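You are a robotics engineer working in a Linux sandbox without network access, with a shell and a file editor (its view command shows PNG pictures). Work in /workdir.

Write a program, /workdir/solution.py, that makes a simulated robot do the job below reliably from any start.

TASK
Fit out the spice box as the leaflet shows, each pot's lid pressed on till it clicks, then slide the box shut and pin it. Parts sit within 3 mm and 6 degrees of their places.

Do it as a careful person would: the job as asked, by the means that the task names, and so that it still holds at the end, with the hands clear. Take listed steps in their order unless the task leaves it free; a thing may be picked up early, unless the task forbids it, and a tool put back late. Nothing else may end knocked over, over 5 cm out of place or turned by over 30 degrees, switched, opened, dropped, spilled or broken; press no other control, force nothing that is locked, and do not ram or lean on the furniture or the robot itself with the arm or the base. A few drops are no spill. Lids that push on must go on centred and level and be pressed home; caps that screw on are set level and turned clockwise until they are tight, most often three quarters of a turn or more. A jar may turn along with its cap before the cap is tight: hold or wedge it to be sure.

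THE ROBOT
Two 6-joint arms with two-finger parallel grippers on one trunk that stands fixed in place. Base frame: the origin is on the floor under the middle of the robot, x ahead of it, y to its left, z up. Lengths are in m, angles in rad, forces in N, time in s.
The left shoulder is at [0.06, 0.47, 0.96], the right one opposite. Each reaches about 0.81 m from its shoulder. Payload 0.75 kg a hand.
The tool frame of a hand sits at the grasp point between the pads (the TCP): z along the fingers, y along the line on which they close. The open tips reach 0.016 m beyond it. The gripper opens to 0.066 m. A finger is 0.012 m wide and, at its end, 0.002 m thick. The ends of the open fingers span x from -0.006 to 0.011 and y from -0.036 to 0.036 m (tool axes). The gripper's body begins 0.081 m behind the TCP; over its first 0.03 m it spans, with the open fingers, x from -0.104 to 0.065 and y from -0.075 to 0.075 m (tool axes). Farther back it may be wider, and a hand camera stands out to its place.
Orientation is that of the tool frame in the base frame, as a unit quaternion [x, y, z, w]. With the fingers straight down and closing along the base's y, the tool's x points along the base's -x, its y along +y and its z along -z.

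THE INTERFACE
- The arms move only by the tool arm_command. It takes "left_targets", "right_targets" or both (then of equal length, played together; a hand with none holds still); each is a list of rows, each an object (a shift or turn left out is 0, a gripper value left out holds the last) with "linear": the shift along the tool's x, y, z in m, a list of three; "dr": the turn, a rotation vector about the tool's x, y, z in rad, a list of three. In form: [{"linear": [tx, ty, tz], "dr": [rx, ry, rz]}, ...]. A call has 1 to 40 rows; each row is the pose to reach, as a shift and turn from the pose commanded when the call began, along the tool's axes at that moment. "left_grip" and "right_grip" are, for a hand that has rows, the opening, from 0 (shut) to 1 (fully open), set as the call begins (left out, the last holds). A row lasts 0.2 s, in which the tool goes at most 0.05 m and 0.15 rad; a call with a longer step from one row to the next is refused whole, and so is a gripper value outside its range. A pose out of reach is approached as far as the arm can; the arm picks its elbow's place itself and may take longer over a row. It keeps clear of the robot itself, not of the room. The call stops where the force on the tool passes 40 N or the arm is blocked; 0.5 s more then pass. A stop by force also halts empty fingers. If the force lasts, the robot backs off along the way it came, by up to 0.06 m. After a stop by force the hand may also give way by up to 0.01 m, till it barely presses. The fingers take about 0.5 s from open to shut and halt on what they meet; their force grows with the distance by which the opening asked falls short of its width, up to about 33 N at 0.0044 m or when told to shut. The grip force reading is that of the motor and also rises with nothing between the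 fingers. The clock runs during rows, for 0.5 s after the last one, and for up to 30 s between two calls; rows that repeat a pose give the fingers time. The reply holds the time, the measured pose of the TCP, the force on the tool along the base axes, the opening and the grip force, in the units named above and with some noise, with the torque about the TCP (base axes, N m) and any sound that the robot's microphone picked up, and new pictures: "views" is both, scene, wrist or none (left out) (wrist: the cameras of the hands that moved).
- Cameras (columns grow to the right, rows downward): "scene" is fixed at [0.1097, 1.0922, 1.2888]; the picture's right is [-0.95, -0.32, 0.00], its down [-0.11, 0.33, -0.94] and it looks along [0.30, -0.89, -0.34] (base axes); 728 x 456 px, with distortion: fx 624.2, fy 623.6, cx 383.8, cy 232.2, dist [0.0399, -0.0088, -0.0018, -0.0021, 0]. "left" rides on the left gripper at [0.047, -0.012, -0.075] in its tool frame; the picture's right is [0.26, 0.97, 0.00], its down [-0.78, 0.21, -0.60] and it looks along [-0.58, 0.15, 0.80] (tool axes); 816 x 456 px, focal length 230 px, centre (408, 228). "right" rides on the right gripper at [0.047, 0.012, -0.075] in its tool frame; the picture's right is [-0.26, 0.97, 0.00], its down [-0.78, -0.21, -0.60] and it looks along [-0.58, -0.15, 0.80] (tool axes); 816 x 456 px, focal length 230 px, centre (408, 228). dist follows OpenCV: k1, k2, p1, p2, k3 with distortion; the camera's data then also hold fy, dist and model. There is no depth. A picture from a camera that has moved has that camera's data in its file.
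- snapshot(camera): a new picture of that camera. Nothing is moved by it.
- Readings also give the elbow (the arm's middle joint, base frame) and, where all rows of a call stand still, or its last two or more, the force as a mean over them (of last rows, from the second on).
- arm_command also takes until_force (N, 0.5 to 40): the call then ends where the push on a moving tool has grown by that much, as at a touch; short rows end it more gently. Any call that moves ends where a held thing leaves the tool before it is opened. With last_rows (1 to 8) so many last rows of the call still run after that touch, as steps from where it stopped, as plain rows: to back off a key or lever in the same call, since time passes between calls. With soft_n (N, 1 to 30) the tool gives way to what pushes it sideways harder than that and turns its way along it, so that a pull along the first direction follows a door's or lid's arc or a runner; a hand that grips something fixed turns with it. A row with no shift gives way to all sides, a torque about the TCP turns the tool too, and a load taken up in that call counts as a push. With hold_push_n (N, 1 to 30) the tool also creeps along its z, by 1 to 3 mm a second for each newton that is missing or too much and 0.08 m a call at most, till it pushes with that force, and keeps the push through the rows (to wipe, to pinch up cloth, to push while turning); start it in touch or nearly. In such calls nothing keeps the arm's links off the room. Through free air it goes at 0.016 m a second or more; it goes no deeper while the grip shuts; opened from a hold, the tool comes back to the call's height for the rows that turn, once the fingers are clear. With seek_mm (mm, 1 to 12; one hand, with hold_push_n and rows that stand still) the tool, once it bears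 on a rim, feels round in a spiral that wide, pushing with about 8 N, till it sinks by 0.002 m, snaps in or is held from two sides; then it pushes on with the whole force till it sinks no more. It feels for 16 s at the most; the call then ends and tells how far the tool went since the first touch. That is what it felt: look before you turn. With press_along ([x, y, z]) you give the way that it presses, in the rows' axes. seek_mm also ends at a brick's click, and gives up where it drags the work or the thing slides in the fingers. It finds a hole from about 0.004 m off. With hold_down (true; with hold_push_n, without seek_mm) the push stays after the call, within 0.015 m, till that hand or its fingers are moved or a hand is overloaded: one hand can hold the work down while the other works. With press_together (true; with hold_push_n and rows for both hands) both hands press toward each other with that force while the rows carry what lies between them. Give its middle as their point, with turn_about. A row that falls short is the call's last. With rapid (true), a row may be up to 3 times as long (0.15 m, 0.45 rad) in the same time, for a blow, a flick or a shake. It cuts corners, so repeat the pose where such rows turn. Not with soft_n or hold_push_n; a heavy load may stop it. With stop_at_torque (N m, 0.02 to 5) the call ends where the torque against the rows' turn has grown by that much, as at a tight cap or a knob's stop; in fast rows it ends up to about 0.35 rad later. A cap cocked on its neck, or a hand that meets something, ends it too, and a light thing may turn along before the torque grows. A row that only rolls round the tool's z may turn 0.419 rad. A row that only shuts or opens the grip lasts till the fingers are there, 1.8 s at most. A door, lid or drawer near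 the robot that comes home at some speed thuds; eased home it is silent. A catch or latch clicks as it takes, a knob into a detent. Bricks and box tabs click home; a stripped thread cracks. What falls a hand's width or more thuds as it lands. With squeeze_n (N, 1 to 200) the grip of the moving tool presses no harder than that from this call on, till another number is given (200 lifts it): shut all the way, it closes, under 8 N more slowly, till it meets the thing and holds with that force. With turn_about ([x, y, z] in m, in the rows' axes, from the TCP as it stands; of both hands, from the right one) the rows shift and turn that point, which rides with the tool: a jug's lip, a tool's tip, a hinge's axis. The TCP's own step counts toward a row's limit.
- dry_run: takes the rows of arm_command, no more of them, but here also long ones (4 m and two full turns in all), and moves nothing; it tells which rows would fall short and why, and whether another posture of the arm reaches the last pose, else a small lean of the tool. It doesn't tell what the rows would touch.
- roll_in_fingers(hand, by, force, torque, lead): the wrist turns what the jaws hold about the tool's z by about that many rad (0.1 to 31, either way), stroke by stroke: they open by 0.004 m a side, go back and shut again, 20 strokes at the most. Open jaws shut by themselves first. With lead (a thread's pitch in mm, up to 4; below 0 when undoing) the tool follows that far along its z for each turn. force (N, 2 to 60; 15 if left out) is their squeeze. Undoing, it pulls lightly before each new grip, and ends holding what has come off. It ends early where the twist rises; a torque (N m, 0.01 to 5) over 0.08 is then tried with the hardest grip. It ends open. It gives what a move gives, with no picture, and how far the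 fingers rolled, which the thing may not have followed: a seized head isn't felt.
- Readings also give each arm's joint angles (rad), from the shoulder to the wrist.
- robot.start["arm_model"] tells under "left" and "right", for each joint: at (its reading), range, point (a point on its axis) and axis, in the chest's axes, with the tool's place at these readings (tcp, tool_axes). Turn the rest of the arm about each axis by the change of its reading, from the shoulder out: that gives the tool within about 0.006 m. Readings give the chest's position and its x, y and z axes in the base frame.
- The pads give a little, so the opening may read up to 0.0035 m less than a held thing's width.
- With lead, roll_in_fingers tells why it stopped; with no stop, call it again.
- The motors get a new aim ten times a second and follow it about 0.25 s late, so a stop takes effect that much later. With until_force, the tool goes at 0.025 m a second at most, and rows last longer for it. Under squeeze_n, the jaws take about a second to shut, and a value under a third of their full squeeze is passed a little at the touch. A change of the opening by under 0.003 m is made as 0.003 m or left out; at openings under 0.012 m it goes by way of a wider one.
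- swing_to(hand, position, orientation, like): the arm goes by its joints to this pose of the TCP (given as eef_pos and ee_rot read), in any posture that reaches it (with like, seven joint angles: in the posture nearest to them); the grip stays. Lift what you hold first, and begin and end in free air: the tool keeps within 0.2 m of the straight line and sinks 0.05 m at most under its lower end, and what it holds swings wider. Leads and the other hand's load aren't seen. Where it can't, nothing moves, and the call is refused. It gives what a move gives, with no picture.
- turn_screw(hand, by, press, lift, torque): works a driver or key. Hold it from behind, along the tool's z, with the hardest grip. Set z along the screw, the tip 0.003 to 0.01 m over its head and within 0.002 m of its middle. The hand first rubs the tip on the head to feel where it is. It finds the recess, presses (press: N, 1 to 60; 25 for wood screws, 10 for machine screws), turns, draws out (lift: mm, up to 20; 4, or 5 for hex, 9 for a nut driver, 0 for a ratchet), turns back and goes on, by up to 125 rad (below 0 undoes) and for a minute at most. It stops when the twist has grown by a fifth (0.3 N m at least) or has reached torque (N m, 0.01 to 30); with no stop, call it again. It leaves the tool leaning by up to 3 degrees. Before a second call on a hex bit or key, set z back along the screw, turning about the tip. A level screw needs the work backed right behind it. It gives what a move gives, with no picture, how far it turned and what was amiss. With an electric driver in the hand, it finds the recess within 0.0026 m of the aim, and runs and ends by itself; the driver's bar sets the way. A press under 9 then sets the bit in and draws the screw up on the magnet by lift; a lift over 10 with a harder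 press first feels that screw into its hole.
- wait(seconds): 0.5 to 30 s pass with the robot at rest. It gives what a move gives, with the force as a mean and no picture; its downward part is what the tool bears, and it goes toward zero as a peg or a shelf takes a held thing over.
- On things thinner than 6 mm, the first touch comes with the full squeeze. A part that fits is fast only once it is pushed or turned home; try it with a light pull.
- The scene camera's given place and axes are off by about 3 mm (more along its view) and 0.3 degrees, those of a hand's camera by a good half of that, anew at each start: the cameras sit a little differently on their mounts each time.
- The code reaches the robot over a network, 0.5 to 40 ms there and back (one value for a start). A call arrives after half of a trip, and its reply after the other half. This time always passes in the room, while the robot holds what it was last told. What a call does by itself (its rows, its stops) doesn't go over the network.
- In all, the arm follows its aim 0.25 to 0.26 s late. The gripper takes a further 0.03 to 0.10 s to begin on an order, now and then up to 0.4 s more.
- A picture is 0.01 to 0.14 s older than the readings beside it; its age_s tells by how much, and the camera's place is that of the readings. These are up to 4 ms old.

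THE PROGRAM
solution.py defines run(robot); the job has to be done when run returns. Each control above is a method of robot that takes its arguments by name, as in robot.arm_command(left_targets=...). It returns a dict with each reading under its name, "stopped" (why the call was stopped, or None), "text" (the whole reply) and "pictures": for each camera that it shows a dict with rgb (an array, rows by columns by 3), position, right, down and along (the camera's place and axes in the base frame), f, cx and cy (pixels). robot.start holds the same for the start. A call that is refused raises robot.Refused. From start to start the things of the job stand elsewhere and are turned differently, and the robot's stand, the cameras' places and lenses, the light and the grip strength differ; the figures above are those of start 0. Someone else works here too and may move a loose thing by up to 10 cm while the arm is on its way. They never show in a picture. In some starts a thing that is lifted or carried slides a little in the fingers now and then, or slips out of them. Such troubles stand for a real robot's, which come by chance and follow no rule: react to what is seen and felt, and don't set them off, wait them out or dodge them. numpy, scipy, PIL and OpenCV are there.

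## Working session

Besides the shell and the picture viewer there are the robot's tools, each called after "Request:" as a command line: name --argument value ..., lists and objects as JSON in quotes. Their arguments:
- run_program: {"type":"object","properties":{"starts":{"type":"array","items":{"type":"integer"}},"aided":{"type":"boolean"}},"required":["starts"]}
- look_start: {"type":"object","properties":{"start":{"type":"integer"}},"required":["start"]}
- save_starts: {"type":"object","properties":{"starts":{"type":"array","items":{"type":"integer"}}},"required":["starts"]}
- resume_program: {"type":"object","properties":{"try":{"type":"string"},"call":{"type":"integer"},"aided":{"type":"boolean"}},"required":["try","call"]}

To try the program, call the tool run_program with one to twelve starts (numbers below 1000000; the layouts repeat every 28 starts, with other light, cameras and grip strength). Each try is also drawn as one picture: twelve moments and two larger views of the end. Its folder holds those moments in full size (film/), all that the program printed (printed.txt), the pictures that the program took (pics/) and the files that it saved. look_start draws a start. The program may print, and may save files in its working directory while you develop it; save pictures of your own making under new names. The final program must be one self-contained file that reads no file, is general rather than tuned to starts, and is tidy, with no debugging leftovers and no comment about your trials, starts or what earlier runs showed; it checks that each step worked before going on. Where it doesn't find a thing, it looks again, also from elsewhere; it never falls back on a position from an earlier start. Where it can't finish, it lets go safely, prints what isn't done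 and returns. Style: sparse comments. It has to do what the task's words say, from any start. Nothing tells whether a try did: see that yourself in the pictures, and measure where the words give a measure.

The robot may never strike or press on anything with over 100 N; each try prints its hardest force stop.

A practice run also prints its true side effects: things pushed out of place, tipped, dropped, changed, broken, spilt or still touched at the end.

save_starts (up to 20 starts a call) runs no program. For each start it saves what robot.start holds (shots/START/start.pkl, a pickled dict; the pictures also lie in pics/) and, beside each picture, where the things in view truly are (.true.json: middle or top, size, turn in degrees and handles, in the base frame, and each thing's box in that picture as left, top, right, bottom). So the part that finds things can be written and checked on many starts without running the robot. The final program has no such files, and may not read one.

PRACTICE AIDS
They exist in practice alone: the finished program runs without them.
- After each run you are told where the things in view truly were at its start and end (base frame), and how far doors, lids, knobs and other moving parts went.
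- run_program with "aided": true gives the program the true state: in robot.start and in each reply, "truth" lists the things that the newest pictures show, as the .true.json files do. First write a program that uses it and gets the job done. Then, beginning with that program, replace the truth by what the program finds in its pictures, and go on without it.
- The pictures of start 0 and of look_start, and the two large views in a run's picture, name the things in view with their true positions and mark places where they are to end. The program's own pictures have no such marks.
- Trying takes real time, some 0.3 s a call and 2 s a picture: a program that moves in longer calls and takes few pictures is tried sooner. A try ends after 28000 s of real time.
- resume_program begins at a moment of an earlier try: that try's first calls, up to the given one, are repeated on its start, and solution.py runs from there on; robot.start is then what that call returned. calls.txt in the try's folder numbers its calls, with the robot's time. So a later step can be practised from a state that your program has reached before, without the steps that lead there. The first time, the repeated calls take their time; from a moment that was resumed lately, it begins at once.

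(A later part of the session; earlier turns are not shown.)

View /workdir/v/a.png

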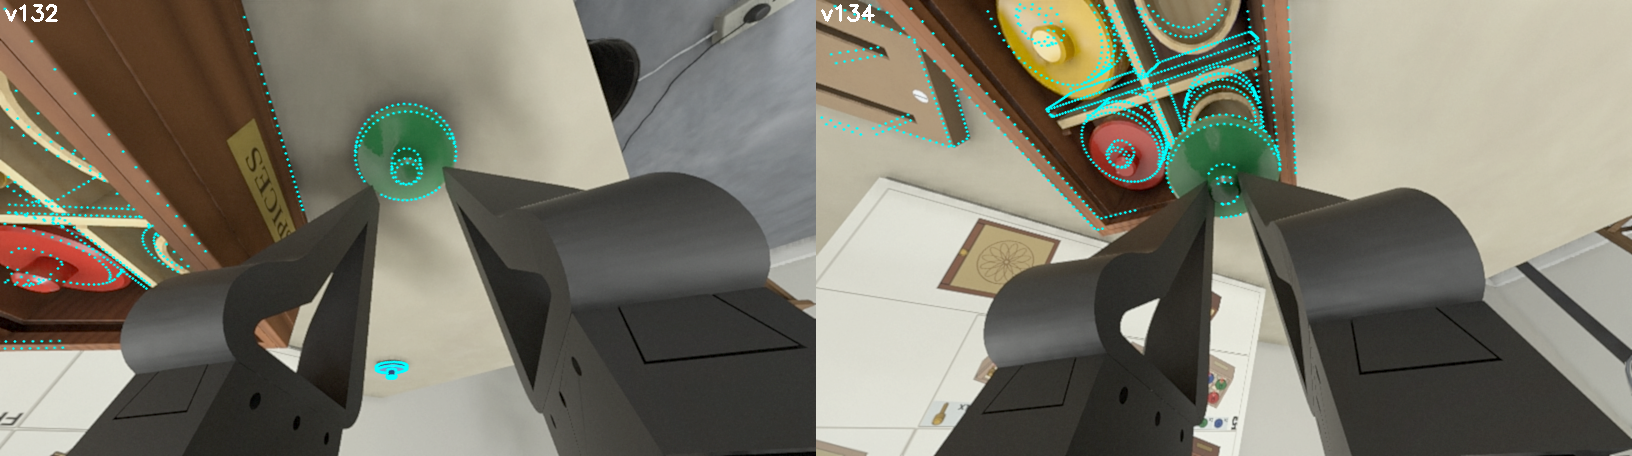

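```bash
cd /workdir && wc -l src/*.py && cat src/00_head.py src/10_shapes.py src/20_vision.py
```

```text
   72 src/00_head.py
  194 src/10_shapes.py
  184 src/20_vision.py
  237 src/30_arm.py
  371 src/40_world.py
  277 src/50_hands.py
  121 src/55_room.py
  369 src/60_job.py
 1825 total
"""Fit out the spice box: dividers, pots, pot lids, sliding lid and pin."""
from collections import namedtuple
from functools import lru_cache

import cv2
import numpy as np
from scipy.ndimage import gaussian_filter1d
from scipy.spatial.transform import Rotation

MM = 0.001
DEG = np.pi / 180
UP = np.array([0.0, 0.0, 1.0])
RNG = np.random.default_rng(0)


# ---------------------------------------------------------------- geometry

def unit(v):
    v = np.asarray(v, float)
    return v / np.maximum(np.linalg.norm(v, axis=-1, keepdims=True), 1e-12)


def wrap(a):
    return (a + np.pi) % (2 * np.pi) - np.pi


def rot(v):
    return cv2.Rodrigues(np.array(v, float))[0]


def rotvec(R):
    return Rotation.from_matrix(R[:3, :3]).as_rotvec()


def frame(p=(0, 0, 0), R=None):
    T = np.eye(4)
    T[:3, 3] = p
    if R is not None:
        T[:3, :3] = R
    return T


def upright(x, y, z, yaw=0.0):
    return frame((x, y, z), rot((0, 0, yaw)))


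def inv(T):
    return frame(-T[:3, :3].T @ T[:3, 3], T[:3, :3].T)


def apply(T, P):
    return np.asarray(P, float) @ T[:3, :3].T + T[:3, 3]


def nudge(d):
    return frame(d[:3], rot(d[3:]))


def twist(T):
    return np.r_[T[:3, 3], rotvec(T)]


def yaw_of(T):
    return np.arctan2(T[1, 0], T[0, 0])


def shifted(T, d):
    return frame(T[:3, 3] + d, T[:3, :3])


def heading(a):
    return np.array([np.cos(a), np.sin(a), 0.0])
# ---------------------------------------------------------------- shapes

NEAR, BOTH, FAR = 1, 0, -1


class Shape:
    """A part in its own frame, given in mm.

    lines are edges (a, b); rings are circular edges (radius, z, the side that shows, x); faint ones need not show.
    drums are solids about z (radius, z, radius, z); blocks are solids (low corner, high corner).
    skin maps a colour to points that have it.
    """

    def __init__(self, lines=(), rings=(), faint=(), drums=(), blocks=(), skin=None, step=3.5):
        self.drums = np.array(drums, float).reshape(-1, 4) * MM
        self.blocks = np.array(blocks, float).reshape(-1, 2, 3) * MM
        self.skin = {colour: np.array(points, float) * MM for colour, points in (skin or {}).items()}
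        self.step = step * MM
        parts = [self.along(np.array(a) * MM, np.array(b) * MM) for a, b in lines]
        for k, (radius, z, side, *x) in enumerate([*rings, *faint]):
            a = np.linspace(0, 2 * np.pi, max(12, int(2 * np.pi * radius / step)), endpoint=False)
            out = np.c_[np.cos(a), np.sin(a), 0 * a]
            parts.append(((radius * out + (sum(x), 0, z)) * MM, np.cross(UP, out), side * out, np.full(len(a), k < len(rings))))
        self.points, self.tangents, self.facing, self.sure = (np.concatenate(column) for column in zip(*parts))
        self.low, self.high = self.points.min(0), self.points.max(0)
        self.middle = (self.low + self.high) / 2
        self.radius = np.hypot(*self.points[:, :2].T).max()

    def along(self, a, b):
        n = max(1, int(np.linalg.norm(b - a) / self.step))
        return a + np.outer((np.arange(n) + 0.5) / n, b - a), np.tile(unit(b - a), (n, 1)), np.zeros((n, 3)), np.ones(n, bool)

    def edges(self, eye):
        """The edge points that face `eye`, the outline of the drums included; their tangents; which are sure to show."""
        parts = [(self.points, self.tangents, self.facing, self.sure)]
        far, towards = np.hypot(*eye[:2]), np.arctan2(eye[1], eye[0])
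        for r0, z0, r1, z1 in self.drums:
            r = r0 + (r1 - r0) * (eye[2] - z0) / (z1 - z0)
            if abs(r) < 0.9 * far:
                for side in (-1, 1):
                    out = heading(towards + side * np.arccos(r / far))
                    parts.append(self.along(r0 * out + z0 * UP, r1 * out + z1 * UP))
        P, T, facing, sure = (np.concatenate(column) for column in zip(*parts))
        keep = ((facing * (eye - P)).sum(1) >= 0) & ~self.hides(P, eye)
        return P[keep], T[keep], sure[keep]

    def hides(self, P, eye, shrink=0.4 * MM):
        """Which points the solids hide from `eye`."""
        d = eye - P
        d[np.abs(d) < 1e-9] = 1e-9
        hidden = np.zeros(len(P), bool)
        for low, high in self.blocks:
            a, b = (low + shrink - P) / d, (high - shrink - P) / d
            hidden |= np.maximum(np.minimum(a, b).max(1), 0) < np.minimum(np.maximum(a, b).min(1), 1)
        for r0, z0, r1, z1 in self.drums:
            square = (d[:, :2] ** 2).sum(1)
            mid = -(P[:, :2] * d[:, :2]).sum(1) / square
            half = np.sqrt(np.maximum(mid ** 2 - ((P[:, :2] ** 2).sum(1) - (min(r0, r1) - shrink) ** 2) / square, 0))
            a, b = (z0 + shrink - P[:, 2]) / d[:, 2], (z1 - shrink - P[:, 2]) / d[:, 2]
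            hidden |= np.maximum(np.maximum(np.minimum(a, b), mid - half), 0) < np.minimum(np.maximum(a, b), mid + half)
        return hidden

    def distance(self, P, sideways=1.0):
        """How near the points come to the solids, up to 3 cm; distance sideways is scaled by `sideways`."""
        P = P[(np.abs(P - self.middle) < self.high - self.middle + 0.03).all(1)]
        gaps = [(np.abs(P - (low + high) / 2) - (high - low) / 2) * (sideways, sideways, 1) for low, high in self.blocks]
        gaps += [np.c_[(np.hypot(P[:, 0], P[:, 1]) - max(r0, r1)) * sideways, np.abs(P[:, 2] - (z0 + z1) / 2) - (z1 - z0) / 2]
                 for r0, z0, r1, z1 in self.drums]
        return min((np.linalg.norm(np.maximum(g, 0), axis=1) + np.minimum(g.max(1), 0)).min(initial=0.03) for g in gaps)


def mirrored(lines, *axes):
    lines = np.array(lines, float)
    for axis in axes:
        lines = np.vstack([lines, lines * np.where(np.arange(3) == axis, -1, 1)])
    return list(lines)


def outline(*corners):
    return list(zip(corners[:-1], corners[1:]))


def spots(xs, ys, z):
    return [(x, y, z) for x in xs for y in ys]


def circlet(radius, z, n=8):
    return [radius * heading(2 * np.pi * k / n) + z * UP for k in range(n)]


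def box_shape(shut=False):
    a, b, top, sill, floor = 73.6, 71.0, 68.7, 55.8, 6.3
    lines = mirrored(outline((-64.5, 62, top), (a, 62, top), (a, b, top), (-a, b, top), (-a, b, 0), (a, b, 0), (a, b, top))
                     + [((-64.5, 62, floor), (59.4, 62, floor)), ((-a, 0, top), (-a, b, top)),
                        ((-64.5, 0, top), (-64.5, 62, top)), ((a, 0, sill), (a, 62, sill)),
                        ((59.4, 0, sill), (59.4, 62, sill))]
                     + [((x, 0, z), (x, y, z)) for x, y, z in ((a, b, 0), (-a, b, 0), (-64.5, 62, floor), (59.4, 62, floor))], 1)
    blocks = [((-a, -b, 0), (a, b, floor)), ((-a, -b, 0), (a, -62, top)), ((-a, 62, 0), (a, b, top)),
              ((-a, -b, 0), (-64.5, b, top)), ((59.4, -b, 0), (a, b, sill))]
    skin = spots((-69,), (-60, -20, 20, 60), top) + spots((-30, 0, 30, 60), (-66.5, 66.5), top) + spots((66,), (-40, 40), sill)
    if not shut:
        return Shape(lines, [(4.0, sill, BOTH, 66.5)], blocks=blocks, skin={"walnut": skin})
    cover_lines, rings, cover_blocks = cover_parts(2.5, 57)
    return Shape(lines + cover_lines, rings, blocks=blocks + cover_blocks, skin={"walnut": skin[:-2] + spots((66,), (-40, 40), 74.5)})


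def cover_parts(x=0.0, z=0.0):
    a, b, plate, top = 71.0, 65.5, 5.0, 17.5
    lines = mirrored([((-65, b, 3.6), (a, b, 3.6)), ((-65, b, 0), (a, b, 0)), ((a, 0, 0), (a, b, 0)),
                      ((-a, 0, 3), (-a, 59, 3)), ((a, 61.3, plate), (a, 61.3, top))]
                     + outline((a, 0, top), (a, 61.3, top), (57, 61.3, top), (57, 0, top))
                     + outline((57, 61.3, top), (57, 61.3, plate), (57, 0, plate)) + [((57, 61.3, plate), (a, 61.3, plate))], 1)
    blocks = [((-68, -b, 0), (a, b, 3.6)), ((-66, -64, 0), (a, 64, plate)), ((57, -61.3, 0), (a, 61.3, top))]
    rings = [(43.1, plate + z, BOTH, x - 5.2), (4.0, top + z, BOTH, x + 64)]
    return list(np.add(lines, (x, 0, z))), rings, list(np.add(blocks, (x, 0, z)))


def cover_shape():
    lines, rings, blocks = cover_parts()
    return Shape(lines, rings, blocks=blocks, skin={"walnut": spots((64,), (-50, -32, -15, 15, 32, 50), 17.5),
                                                    "maple": spots((-58, 40), (-52, 52), 5) + spots((-5,), (-54, 54), 5)})


def divider_edges(slot_up):
    profile = [(0, 19), (2.2, 19), (2.2, 35), (3.8, 38), (59.5, 38), (61.5, 35.8), (61.5, 2.2), (59.5, 0), (0, 0)]
    profile = [(x, 2, z if slot_up else 38 - z) for x, z in profile]
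    return mirrored(outline(*profile) + [((x, 0, z), (x, y, z)) for x, y, z in profile[2:-1]], 0, 1)


def divider_shape(slot_up):
    blocks = [((-59.5, -2, 0), (-3.8, 2, 38)), ((3.8, -2, 0), (59.5, 2, 38)), ((-61.5, -2, 2.2), (-2.2, 2, 35.8)),
              ((2.2, -2, 2.2), (61.5, 2, 35.8)), ((-9, -2, 0 if slot_up else 19), (9, 2, 19 if slot_up else 38))]
    return Shape(divider_edges(slot_up), blocks=blocks, skin={"maple": spots((-45, -30, -15, 15, 30, 45), (0,), 38)}, step=1.9)


def rack_shape(loaded):
    lines = [line for z in (0, 17) for line in outline((-35, -110, z), (35, -110, z), (35, 80, z), (-35, 80, z), (-35, -110, z))]
    lines += [((x, y, 0), (x, y, 17)) for x in (-35, 35) for y in (-110, 80)]
    blocks = [((-35, -110, 0), (35, 80, 17))]
    for x in (-20, 20) if loaded else ():
        lines += [line[:, [1, 0, 2]] + (x, 0, 6) for line in divider_edges(x < 0) if np.linalg.norm(line[1] - line[0]) > 10]
        blocks.append(((x - 2, -61.5, 6), (x + 2, 61.5, 44)))
    return Shape(lines, blocks=blocks,
                 skin={"oak": spots((-18, 18), (-100, -82), 17) + spots((-10, 10), (74,), 17) + spots((-31,), (-40, 0, 40), 17)})


POT_RIM = [(24.2, 32, BOTH), (20.8, 31.8, NEAR), (20.8, 31, FAR)]


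def pot_shape(colour):
    return Shape(rings=[*POT_RIM, (25, 2, BOTH)], faint=[(25, 21, NEAR), (25, 22.3, NEAR)],
                 drums=[(25, 0, 25, 31)], skin={colour: circlet(25, 10, 16), "rim": circlet(22.8, 32)}, step=2.5)


def rim_shape():
    return Shape(rings=POT_RIM, skin={"rim": circlet(22.8, 32)}, step=2.5)


def lid_shape(colour):
    return Shape(rings=[(25, 6, BOTH), (25, 9.5, FAR)], faint=[(23.5, 11, NEAR), (7, 11, NEAR), (7, 20.5, BOTH), (5.5, 22, BOTH)],
                 drums=[(25, 6, 25, 9.5), (7, 11, 7, 20.5)], skin={colour: circlet(19, 11) + circlet(12, 11, 4) + [(0, 0, 22)]}, step=2.5)


def pin_shape(tip_weight=1):
    return Shape(rings=[(6.72, 43.3, BOTH), (6.72, 31.05, BOTH), *[(1.58, 0, BOTH)] * tip_weight], faint=[(4.7, 45.2, BOTH)],
                 drums=[(1.58, 0, 2.87, 3), (2.87, 3, 2.87, 31.05), (6.72, 31.05, 6.72, 43.3)],
                 skin={"brass": circlet(4.5, 34) + circlet(4.5, 40) + circlet(1.5, 12, 4) + circlet(1.5, 23, 4)}, step=1.4)


# The finger at +y, measured from its pad, and the places of the hand cameras, in the tool frame.
FINGER_EDGES = np.array([[(-2.1, 0.15, 15.03), (-26.51, 6.83, -53.3)], [(7.68, 2.23, 16.3), (18.65, 24.85, -37.11)],
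                         [(-16.44, 7.12, -55.75), (17, 7.57, -55.83)], [(10.62, 5.79, -44.04), (19.48, 7.26, -53.47)],
                         [(-0.98, -0.02, 15.64), (7.99, 0.15, 16.01)], [(2.01, 2.04, -3.69), (10.25, 6.06, -44.08)],
                         [(1.04, 2.16, -3.05), (-17.99, 7.32, -56.34)]])
FINGER_CORNERS = np.array([(-2, 0, 16), (8, 0, 16), (8, 2.3, 16), (-2, 2.3, 16), (18.7, 25, -37), (-27, 7, -54),
                           (19, 5, -40), (25, 27, -47), (27, 7, -52), (29, 29, -57), (20, 30, -68), (-25, 30, -68), (-25, 7, -68)])
MOUNTS = {"left": nudge(np.array([0.047, -0.0126, -0.076, -0.5440, -0.4184, 1.2638])),
          "right": nudge(np.array([0.047, 0.0126, -0.076, -0.4478, -0.5823, 1.7594]))}


def fingers(points, gap):
    """Points of one finger (mm), placed on both fingers at this opening."""
    return [(points + (0, gap / MM / 2, 0)) * (1, side, 1) for side in (-1, 1)]


@lru_cache(64)
def hand_points(gap):
    """Points on the fingers and on the hand's body, in the tool frame."""
    finger = np.array([(x, y, 16 - up) for up in np.arange(0, 85, 4.0) ** 1.5 / 9.2
                       for x in np.linspace(max(-2 - 0.36 * up, -27), min(8 + 0.21 * up + 0.4 * max(up - 53, 0), 29), 4)
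                       for y in (0.097 * up, min(2.3 + 0.425 * up, 30))])
    body = spots(np.linspace(-104, 65, 12), np.linspace(-75, 75, 11), -77)
    body += [p for z in (-110, -150, -200) for p in spots((-112, 70), np.linspace(-80, 80, 6), z) + spots((-60, -20, 20), (-80, 80), z)]
    return np.vstack([*fingers(finger, gap), body]) * MM
# ---------------------------------------------------------------- pictures

FOCAL = 229.7
CENTRE = np.array([407.5, 227.5])
TABLE = 0.74

# Colours against the table's: mean and spread of log(red / green), log(blue / green) and log(brightness).
COLOURS = {"red": ((0.92, -0.03, 0.0), (0.22, 0.1, 0.45)), "yellow": ((0.14, -1.0, 0.1), (0.1, 0.25, 0.35)),
           "green": ((-0.65, -0.4, -0.35), (0.2, 0.13, 0.45)), "blue": ((-0.28, 0.56, -0.25), (0.18, 0.16, 0.5)),
           "walnut": ((0.39, -0.22, -0.2), (0.06, 0.08, 0.4)), "maple": ((0.01, -0.13, 0.24), (0.07, 0.12, 0.18)),
           "oak": ((0.16, -0.13, -0.24), (0.04, 0.05, 0.25)), "rim": ((0.03, -0.13, 0.15), (0.07, 0.09, 0.25)),
           "brass": ((0.14, -0.75, -0.1), (0.09, 0.23, 0.4))}


def project(P):
    return FOCAL * P[..., :2] / np.maximum(P[..., 2:], 0.003) + CENTRE


def lookup(image, u):
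    x, y = np.clip(np.rint(u), 0, [image.shape[1] - 1, image.shape[0] - 1]).astype(int).reshape(-1, 2).T
    return image[y, x].reshape(u.shape[:-1] + image.shape[2:])


def image_motion(R, C, T):
    """For camera points C on edges along T: the edges' normals, and how far a shift moves the points along them."""
    normal = unit(np.c_[T[:, 2] * C[:, 1] - T[:, 1] * C[:, 2], T[:, 0] * C[:, 2] - T[:, 2] * C[:, 0]])
    z = np.maximum(C[:, 2:], 0.003)
    return normal, np.c_[normal, -(normal * C[:, :2]).sum(1, keepdims=True) / z] * FOCAL / z @ R


class Match:
    """A shape's pose in the camera frame, with the information behind it and how well its edges were met."""

    def __init__(self, X, info=None, pull=None, quality=0.0, seen=0.0):
        self.X, self.info, self.pull, self.quality, self.seen = X, info, pull, quality, seen


class View:
    """One picture of a hand camera."""

    def __init__(self, arm, rgb):
        self.arm, self.q, self.rgb = arm, arm.q, rgb
        self.image = np.sqrt(rgb.astype(np.float32) * 255)
        self.free = np.zeros(rgb.shape[:2], np.uint8)
        self.free[4:-4, 4:-4] = 1
        for corners in fingers(FINGER_CORNERS, arm.gap):
            hull = cv2.convexHull(np.rint(project(apply(inv(arm.mount), corners * MM))).astype(np.int32))
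            cv2.fillConvexPoly(self.free, hull, 0)
            cv2.polylines(self.free, [hull], True, 0, 7)
        self.cache = {}

    @property
    def camera(self):
        return self.arm.fk(self.q + self.arm.offset) @ self.arm.mount

    def shows(self, C):
        return (C[..., 2] > 0.01) & (lookup(self.free, project(C)) > 0)

    def colour(self, name):
        """How much each pixel looks like this colour, from 0 to 1."""
        if "tone" not in self.cache:
            rgb = cv2.GaussianBlur(self.rgb.astype(np.float32), (0, 0), 0.8) + 5
            tone = np.log(np.dstack([rgb[..., 0] / rgb[..., 1], rgb[..., 2] / rgb[..., 1], rgb.max(2)]))
            C = apply(inv(self.camera), spots(np.arange(0.34, 0.7, 0.006), np.arange(-0.52, 0.46, 0.01), TABLE))
            table = lookup(tone, project(C[self.shows(C)])).reshape(-1, 3)
            table = table[(np.abs(table[:, :2] - (0.06, -0.22)) < (0.2, 0.26)).all(1)]
            if len(table) > 150:
                self.arm.table_tone = np.median(table, 0)
            self.cache["tone"] = tone - self.arm.table_tone.astype(np.float32)
        if name not in self.cache:
            mean, spread = np.float32(COLOURS[name])
            self.cache[name] = 1 / (1 + ((((self.cache["tone"] - mean) / spread) ** 2).sum(2) / 7) ** 3)
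        return self.cache[name]

    def contrast(self):
        """For eight directions, how near each pixel is to an edge across that direction."""
        if "contrast" not in self.cache:
            gx, gy = (cv2.Sobel(cv2.GaussianBlur(self.image, (0, 0), 0.7), -1, k, 1 - k) / 8 for k in (1, 0))
            xx, xy, yy = (gx * gx).sum(2), (gx * gy).sum(2), (gy * gy).sum(2)
            maps = []
            for c, s, _ in map(heading, np.arange(8) * np.pi / 8):
                across = np.float32(c * c) * xx + np.float32(2 * c * s) * xy + np.float32(s * s) * yy
                strong = (across / (xx + yy + 30)) ** 3
                maps.append(cv2.GaussianBlur(cv2.dilate(strong, np.ones((3, 3))), (0, 0), 1.2))
            self.cache["contrast"] = np.dstack(maps)
        return self.cache["contrast"]

    def visible(self, X, P, solids, shrink=0.4 * MM):
        """Which points P of the frame X are in plain view; solids are (shape, pose in the camera frame)."""
        C = apply(X, P)
        ok = self.shows(C)
        for shape, Y in solids:
            if ok.any():
                back = inv(Y)
                ok[ok] = ~shape.hides(apply(back, C[ok]), back[:3, 3], shrink)
        return ok

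    def likeness(self, shape, X, others=()):
        """How well the picture has the shape's colours at this pose: the worst colour counts."""
        scores = []
        for colour, P in shape.skin.items():
            ok = self.visible(X, P, [*others, (shape, X)][:len(others) + (colour != "brass")])
            if ok.sum() < 2 and not scores:
                return 0.0
            if ok.sum() >= 2:
                scores.append(lookup(self.colour(colour), project(apply(X, P[ok]))).mean())
        return min(scores)

    def peaks(self, u, normal, reach):
        """The four strongest edges within `reach` pixels along each normal: their offsets and weights."""
        s = np.arange(-reach - 3, reach + 3.01, 0.5)
        profile = 0
        for k in range(-2, 3):
            at = np.float32((u + k * normal[:, ::-1] * (-1, 1))[:, None] + s[:, None] * normal[:, None])
            profile = profile + cv2.remap(self.image, at[..., 0], at[..., 1], cv2.INTER_LINEAR, None, cv2.BORDER_REPLICATE)
        g = np.linalg.norm(gaussian_filter1d(profile, 1.2, axis=1, order=1), axis=2) * 0.4
        tops = np.where((g[:, 1:-1] > g[:, :-2]) & (g[:, 1:-1] >= g[:, 2:]) & (np.abs(s[1:-1]) <= reach), g[:, 1:-1], 0)
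        k, row = np.argsort(-tops, 1)[:, :4], np.arange(len(u))[:, None]
        a, b, c, strength = g[row, k], g[row, k + 1], g[row, k + 2], tops[row, k]
        offsets = s[k + 1] + np.clip(0.25 * (a - c) / np.minimum(a - 2 * b + c, -1e-9), -0.5, 0.5)
        return offsets, strength ** 2 / (strength ** 2 + 16) * np.sqrt(strength / (strength.max(1, keepdims=True) + 1e-6))

    def fit(self, shape, guess, prior, others=()):
        """Fit a shape to the picture's edges; `prior` is the covariance of the guess, in the shape's frame."""
        X, stiff, reach = guess, np.linalg.inv(prior + 1e-9 * np.eye(6)), None
        for _ in range(6):
            P, T, sure = shape.edges(inv(X)[:3, 3])
            ok = self.visible(X, P, others)
            if (ok & sure).sum() < 8:
                return Match(guess)
            P, T, C = P[ok], T[ok] @ X[:3, :3].T, apply(X, P[ok])
            normal, J = image_motion(X[:3, :3], C, T)
            J = np.c_[J, np.cross(P, J)]
            spacing = np.linalg.norm(project(C + shape.step * T) - project(C), axis=1)
            share = np.minimum(spacing / 5, 1)
            last = reach == 3
            reach = int(np.clip(reach / 3 if reach else 2.7 * np.sqrt(np.percentile((J @ prior * J).sum(1), 85)) + 2, 3, 30))
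            offsets, weights = self.peaks(project(C), normal, reach)
            d, w, met = consensus(J, offsets, weights, share, stiff, twist(inv(guess) @ X), reach)
            X = X @ nudge(d)
            if last:
                break
        A = J.T * w * share / 0.5 ** 2
        return Match(X, A @ J, A @ (met - J @ d), np.average(w, weights=spacing * sure[ok]), ok[sure].mean())

    def scan(self, shape, guesses, prior, others=()):
        return max((self.fit(shape, guess, prior, others) for guess in guesses), key=lambda match: match.quality)


def consensus(J, offsets, weights, share, stiff, gone, reach):
    """The pose step that most edge points agree on, with each point's weight and offset."""
    width = max(0.7, reach / 10)
    steps = np.zeros((1, 6))
    if reach > 3:
        chance = (weights ** 3 * share[:, None]).ravel() + 1e-9
        pick = RNG.choice(len(chance), (900, 7), p=chance / chance.sum())
        A = J[pick // 4] * (np.arange(7) < RNG.integers(3, 8, (900, 1)))[..., None]
        b = (A * offsets.ravel()[pick][..., None]).sum(1) - stiff @ gone
        steps = np.vstack([steps, np.linalg.solve(A.transpose(0, 2, 1) @ A + stiff, b[..., None])[..., 0]])
    for k in range(7):
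        some = slice(None, None, 1 + len(J) // 120 if k == 0 else 1)
        votes = weights[some] * np.exp(-0.5 * (((steps @ J[some].T)[..., None] - offsets[some]) / width) ** 2)
        score = (votes.max(2) * share[some]).sum(1) * some.step - 0.5 * ((steps + gone) @ stiff * (steps + gone)).sum(1)
        best = np.argsort(-score)[:12]
        w, met = votes[best].max(2), offsets[some][np.arange(votes.shape[1]), votes[best].argmax(2)]
        if k < 6:
            A = J[some].T * (w * share[some] * some.step / width ** 2)[:, None]
            steps = np.linalg.solve(A @ J[some] + stiff, A @ met[..., None] - (stiff @ gone)[:, None])[..., 0]
    return steps[best[0]], w[0], met[0]


def calibrate_camera(arm, shots):
    """Find the camera's place on the hand from the fingers' edges in pictures (rgb, opening)."""
    prior = np.diag(np.array([1.5 * MM] * 3 + [0.0018] * 3) ** 2)
    nominal = inv(MOUNTS[arm.name])
    info, pull = np.linalg.inv(prior), np.zeros(6)
    ends = FINGER_EDGES + 0.07 * (FINGER_EDGES[:, ::-1] - FINGER_EDGES)
    for rgb, gap in shots:
        view = View(arm, rgb)
        view.free[4:-4, 4:-4] = 1
        match = view.fit(Shape(np.vstack(fingers(ends, gap)), step=2), nominal, prior)
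        info += match.info
        pull += match.info @ twist(inv(nominal) @ match.X) + match.pull
    arm.mount = inv(nominal @ nudge(np.linalg.solve(info, pull)))
```

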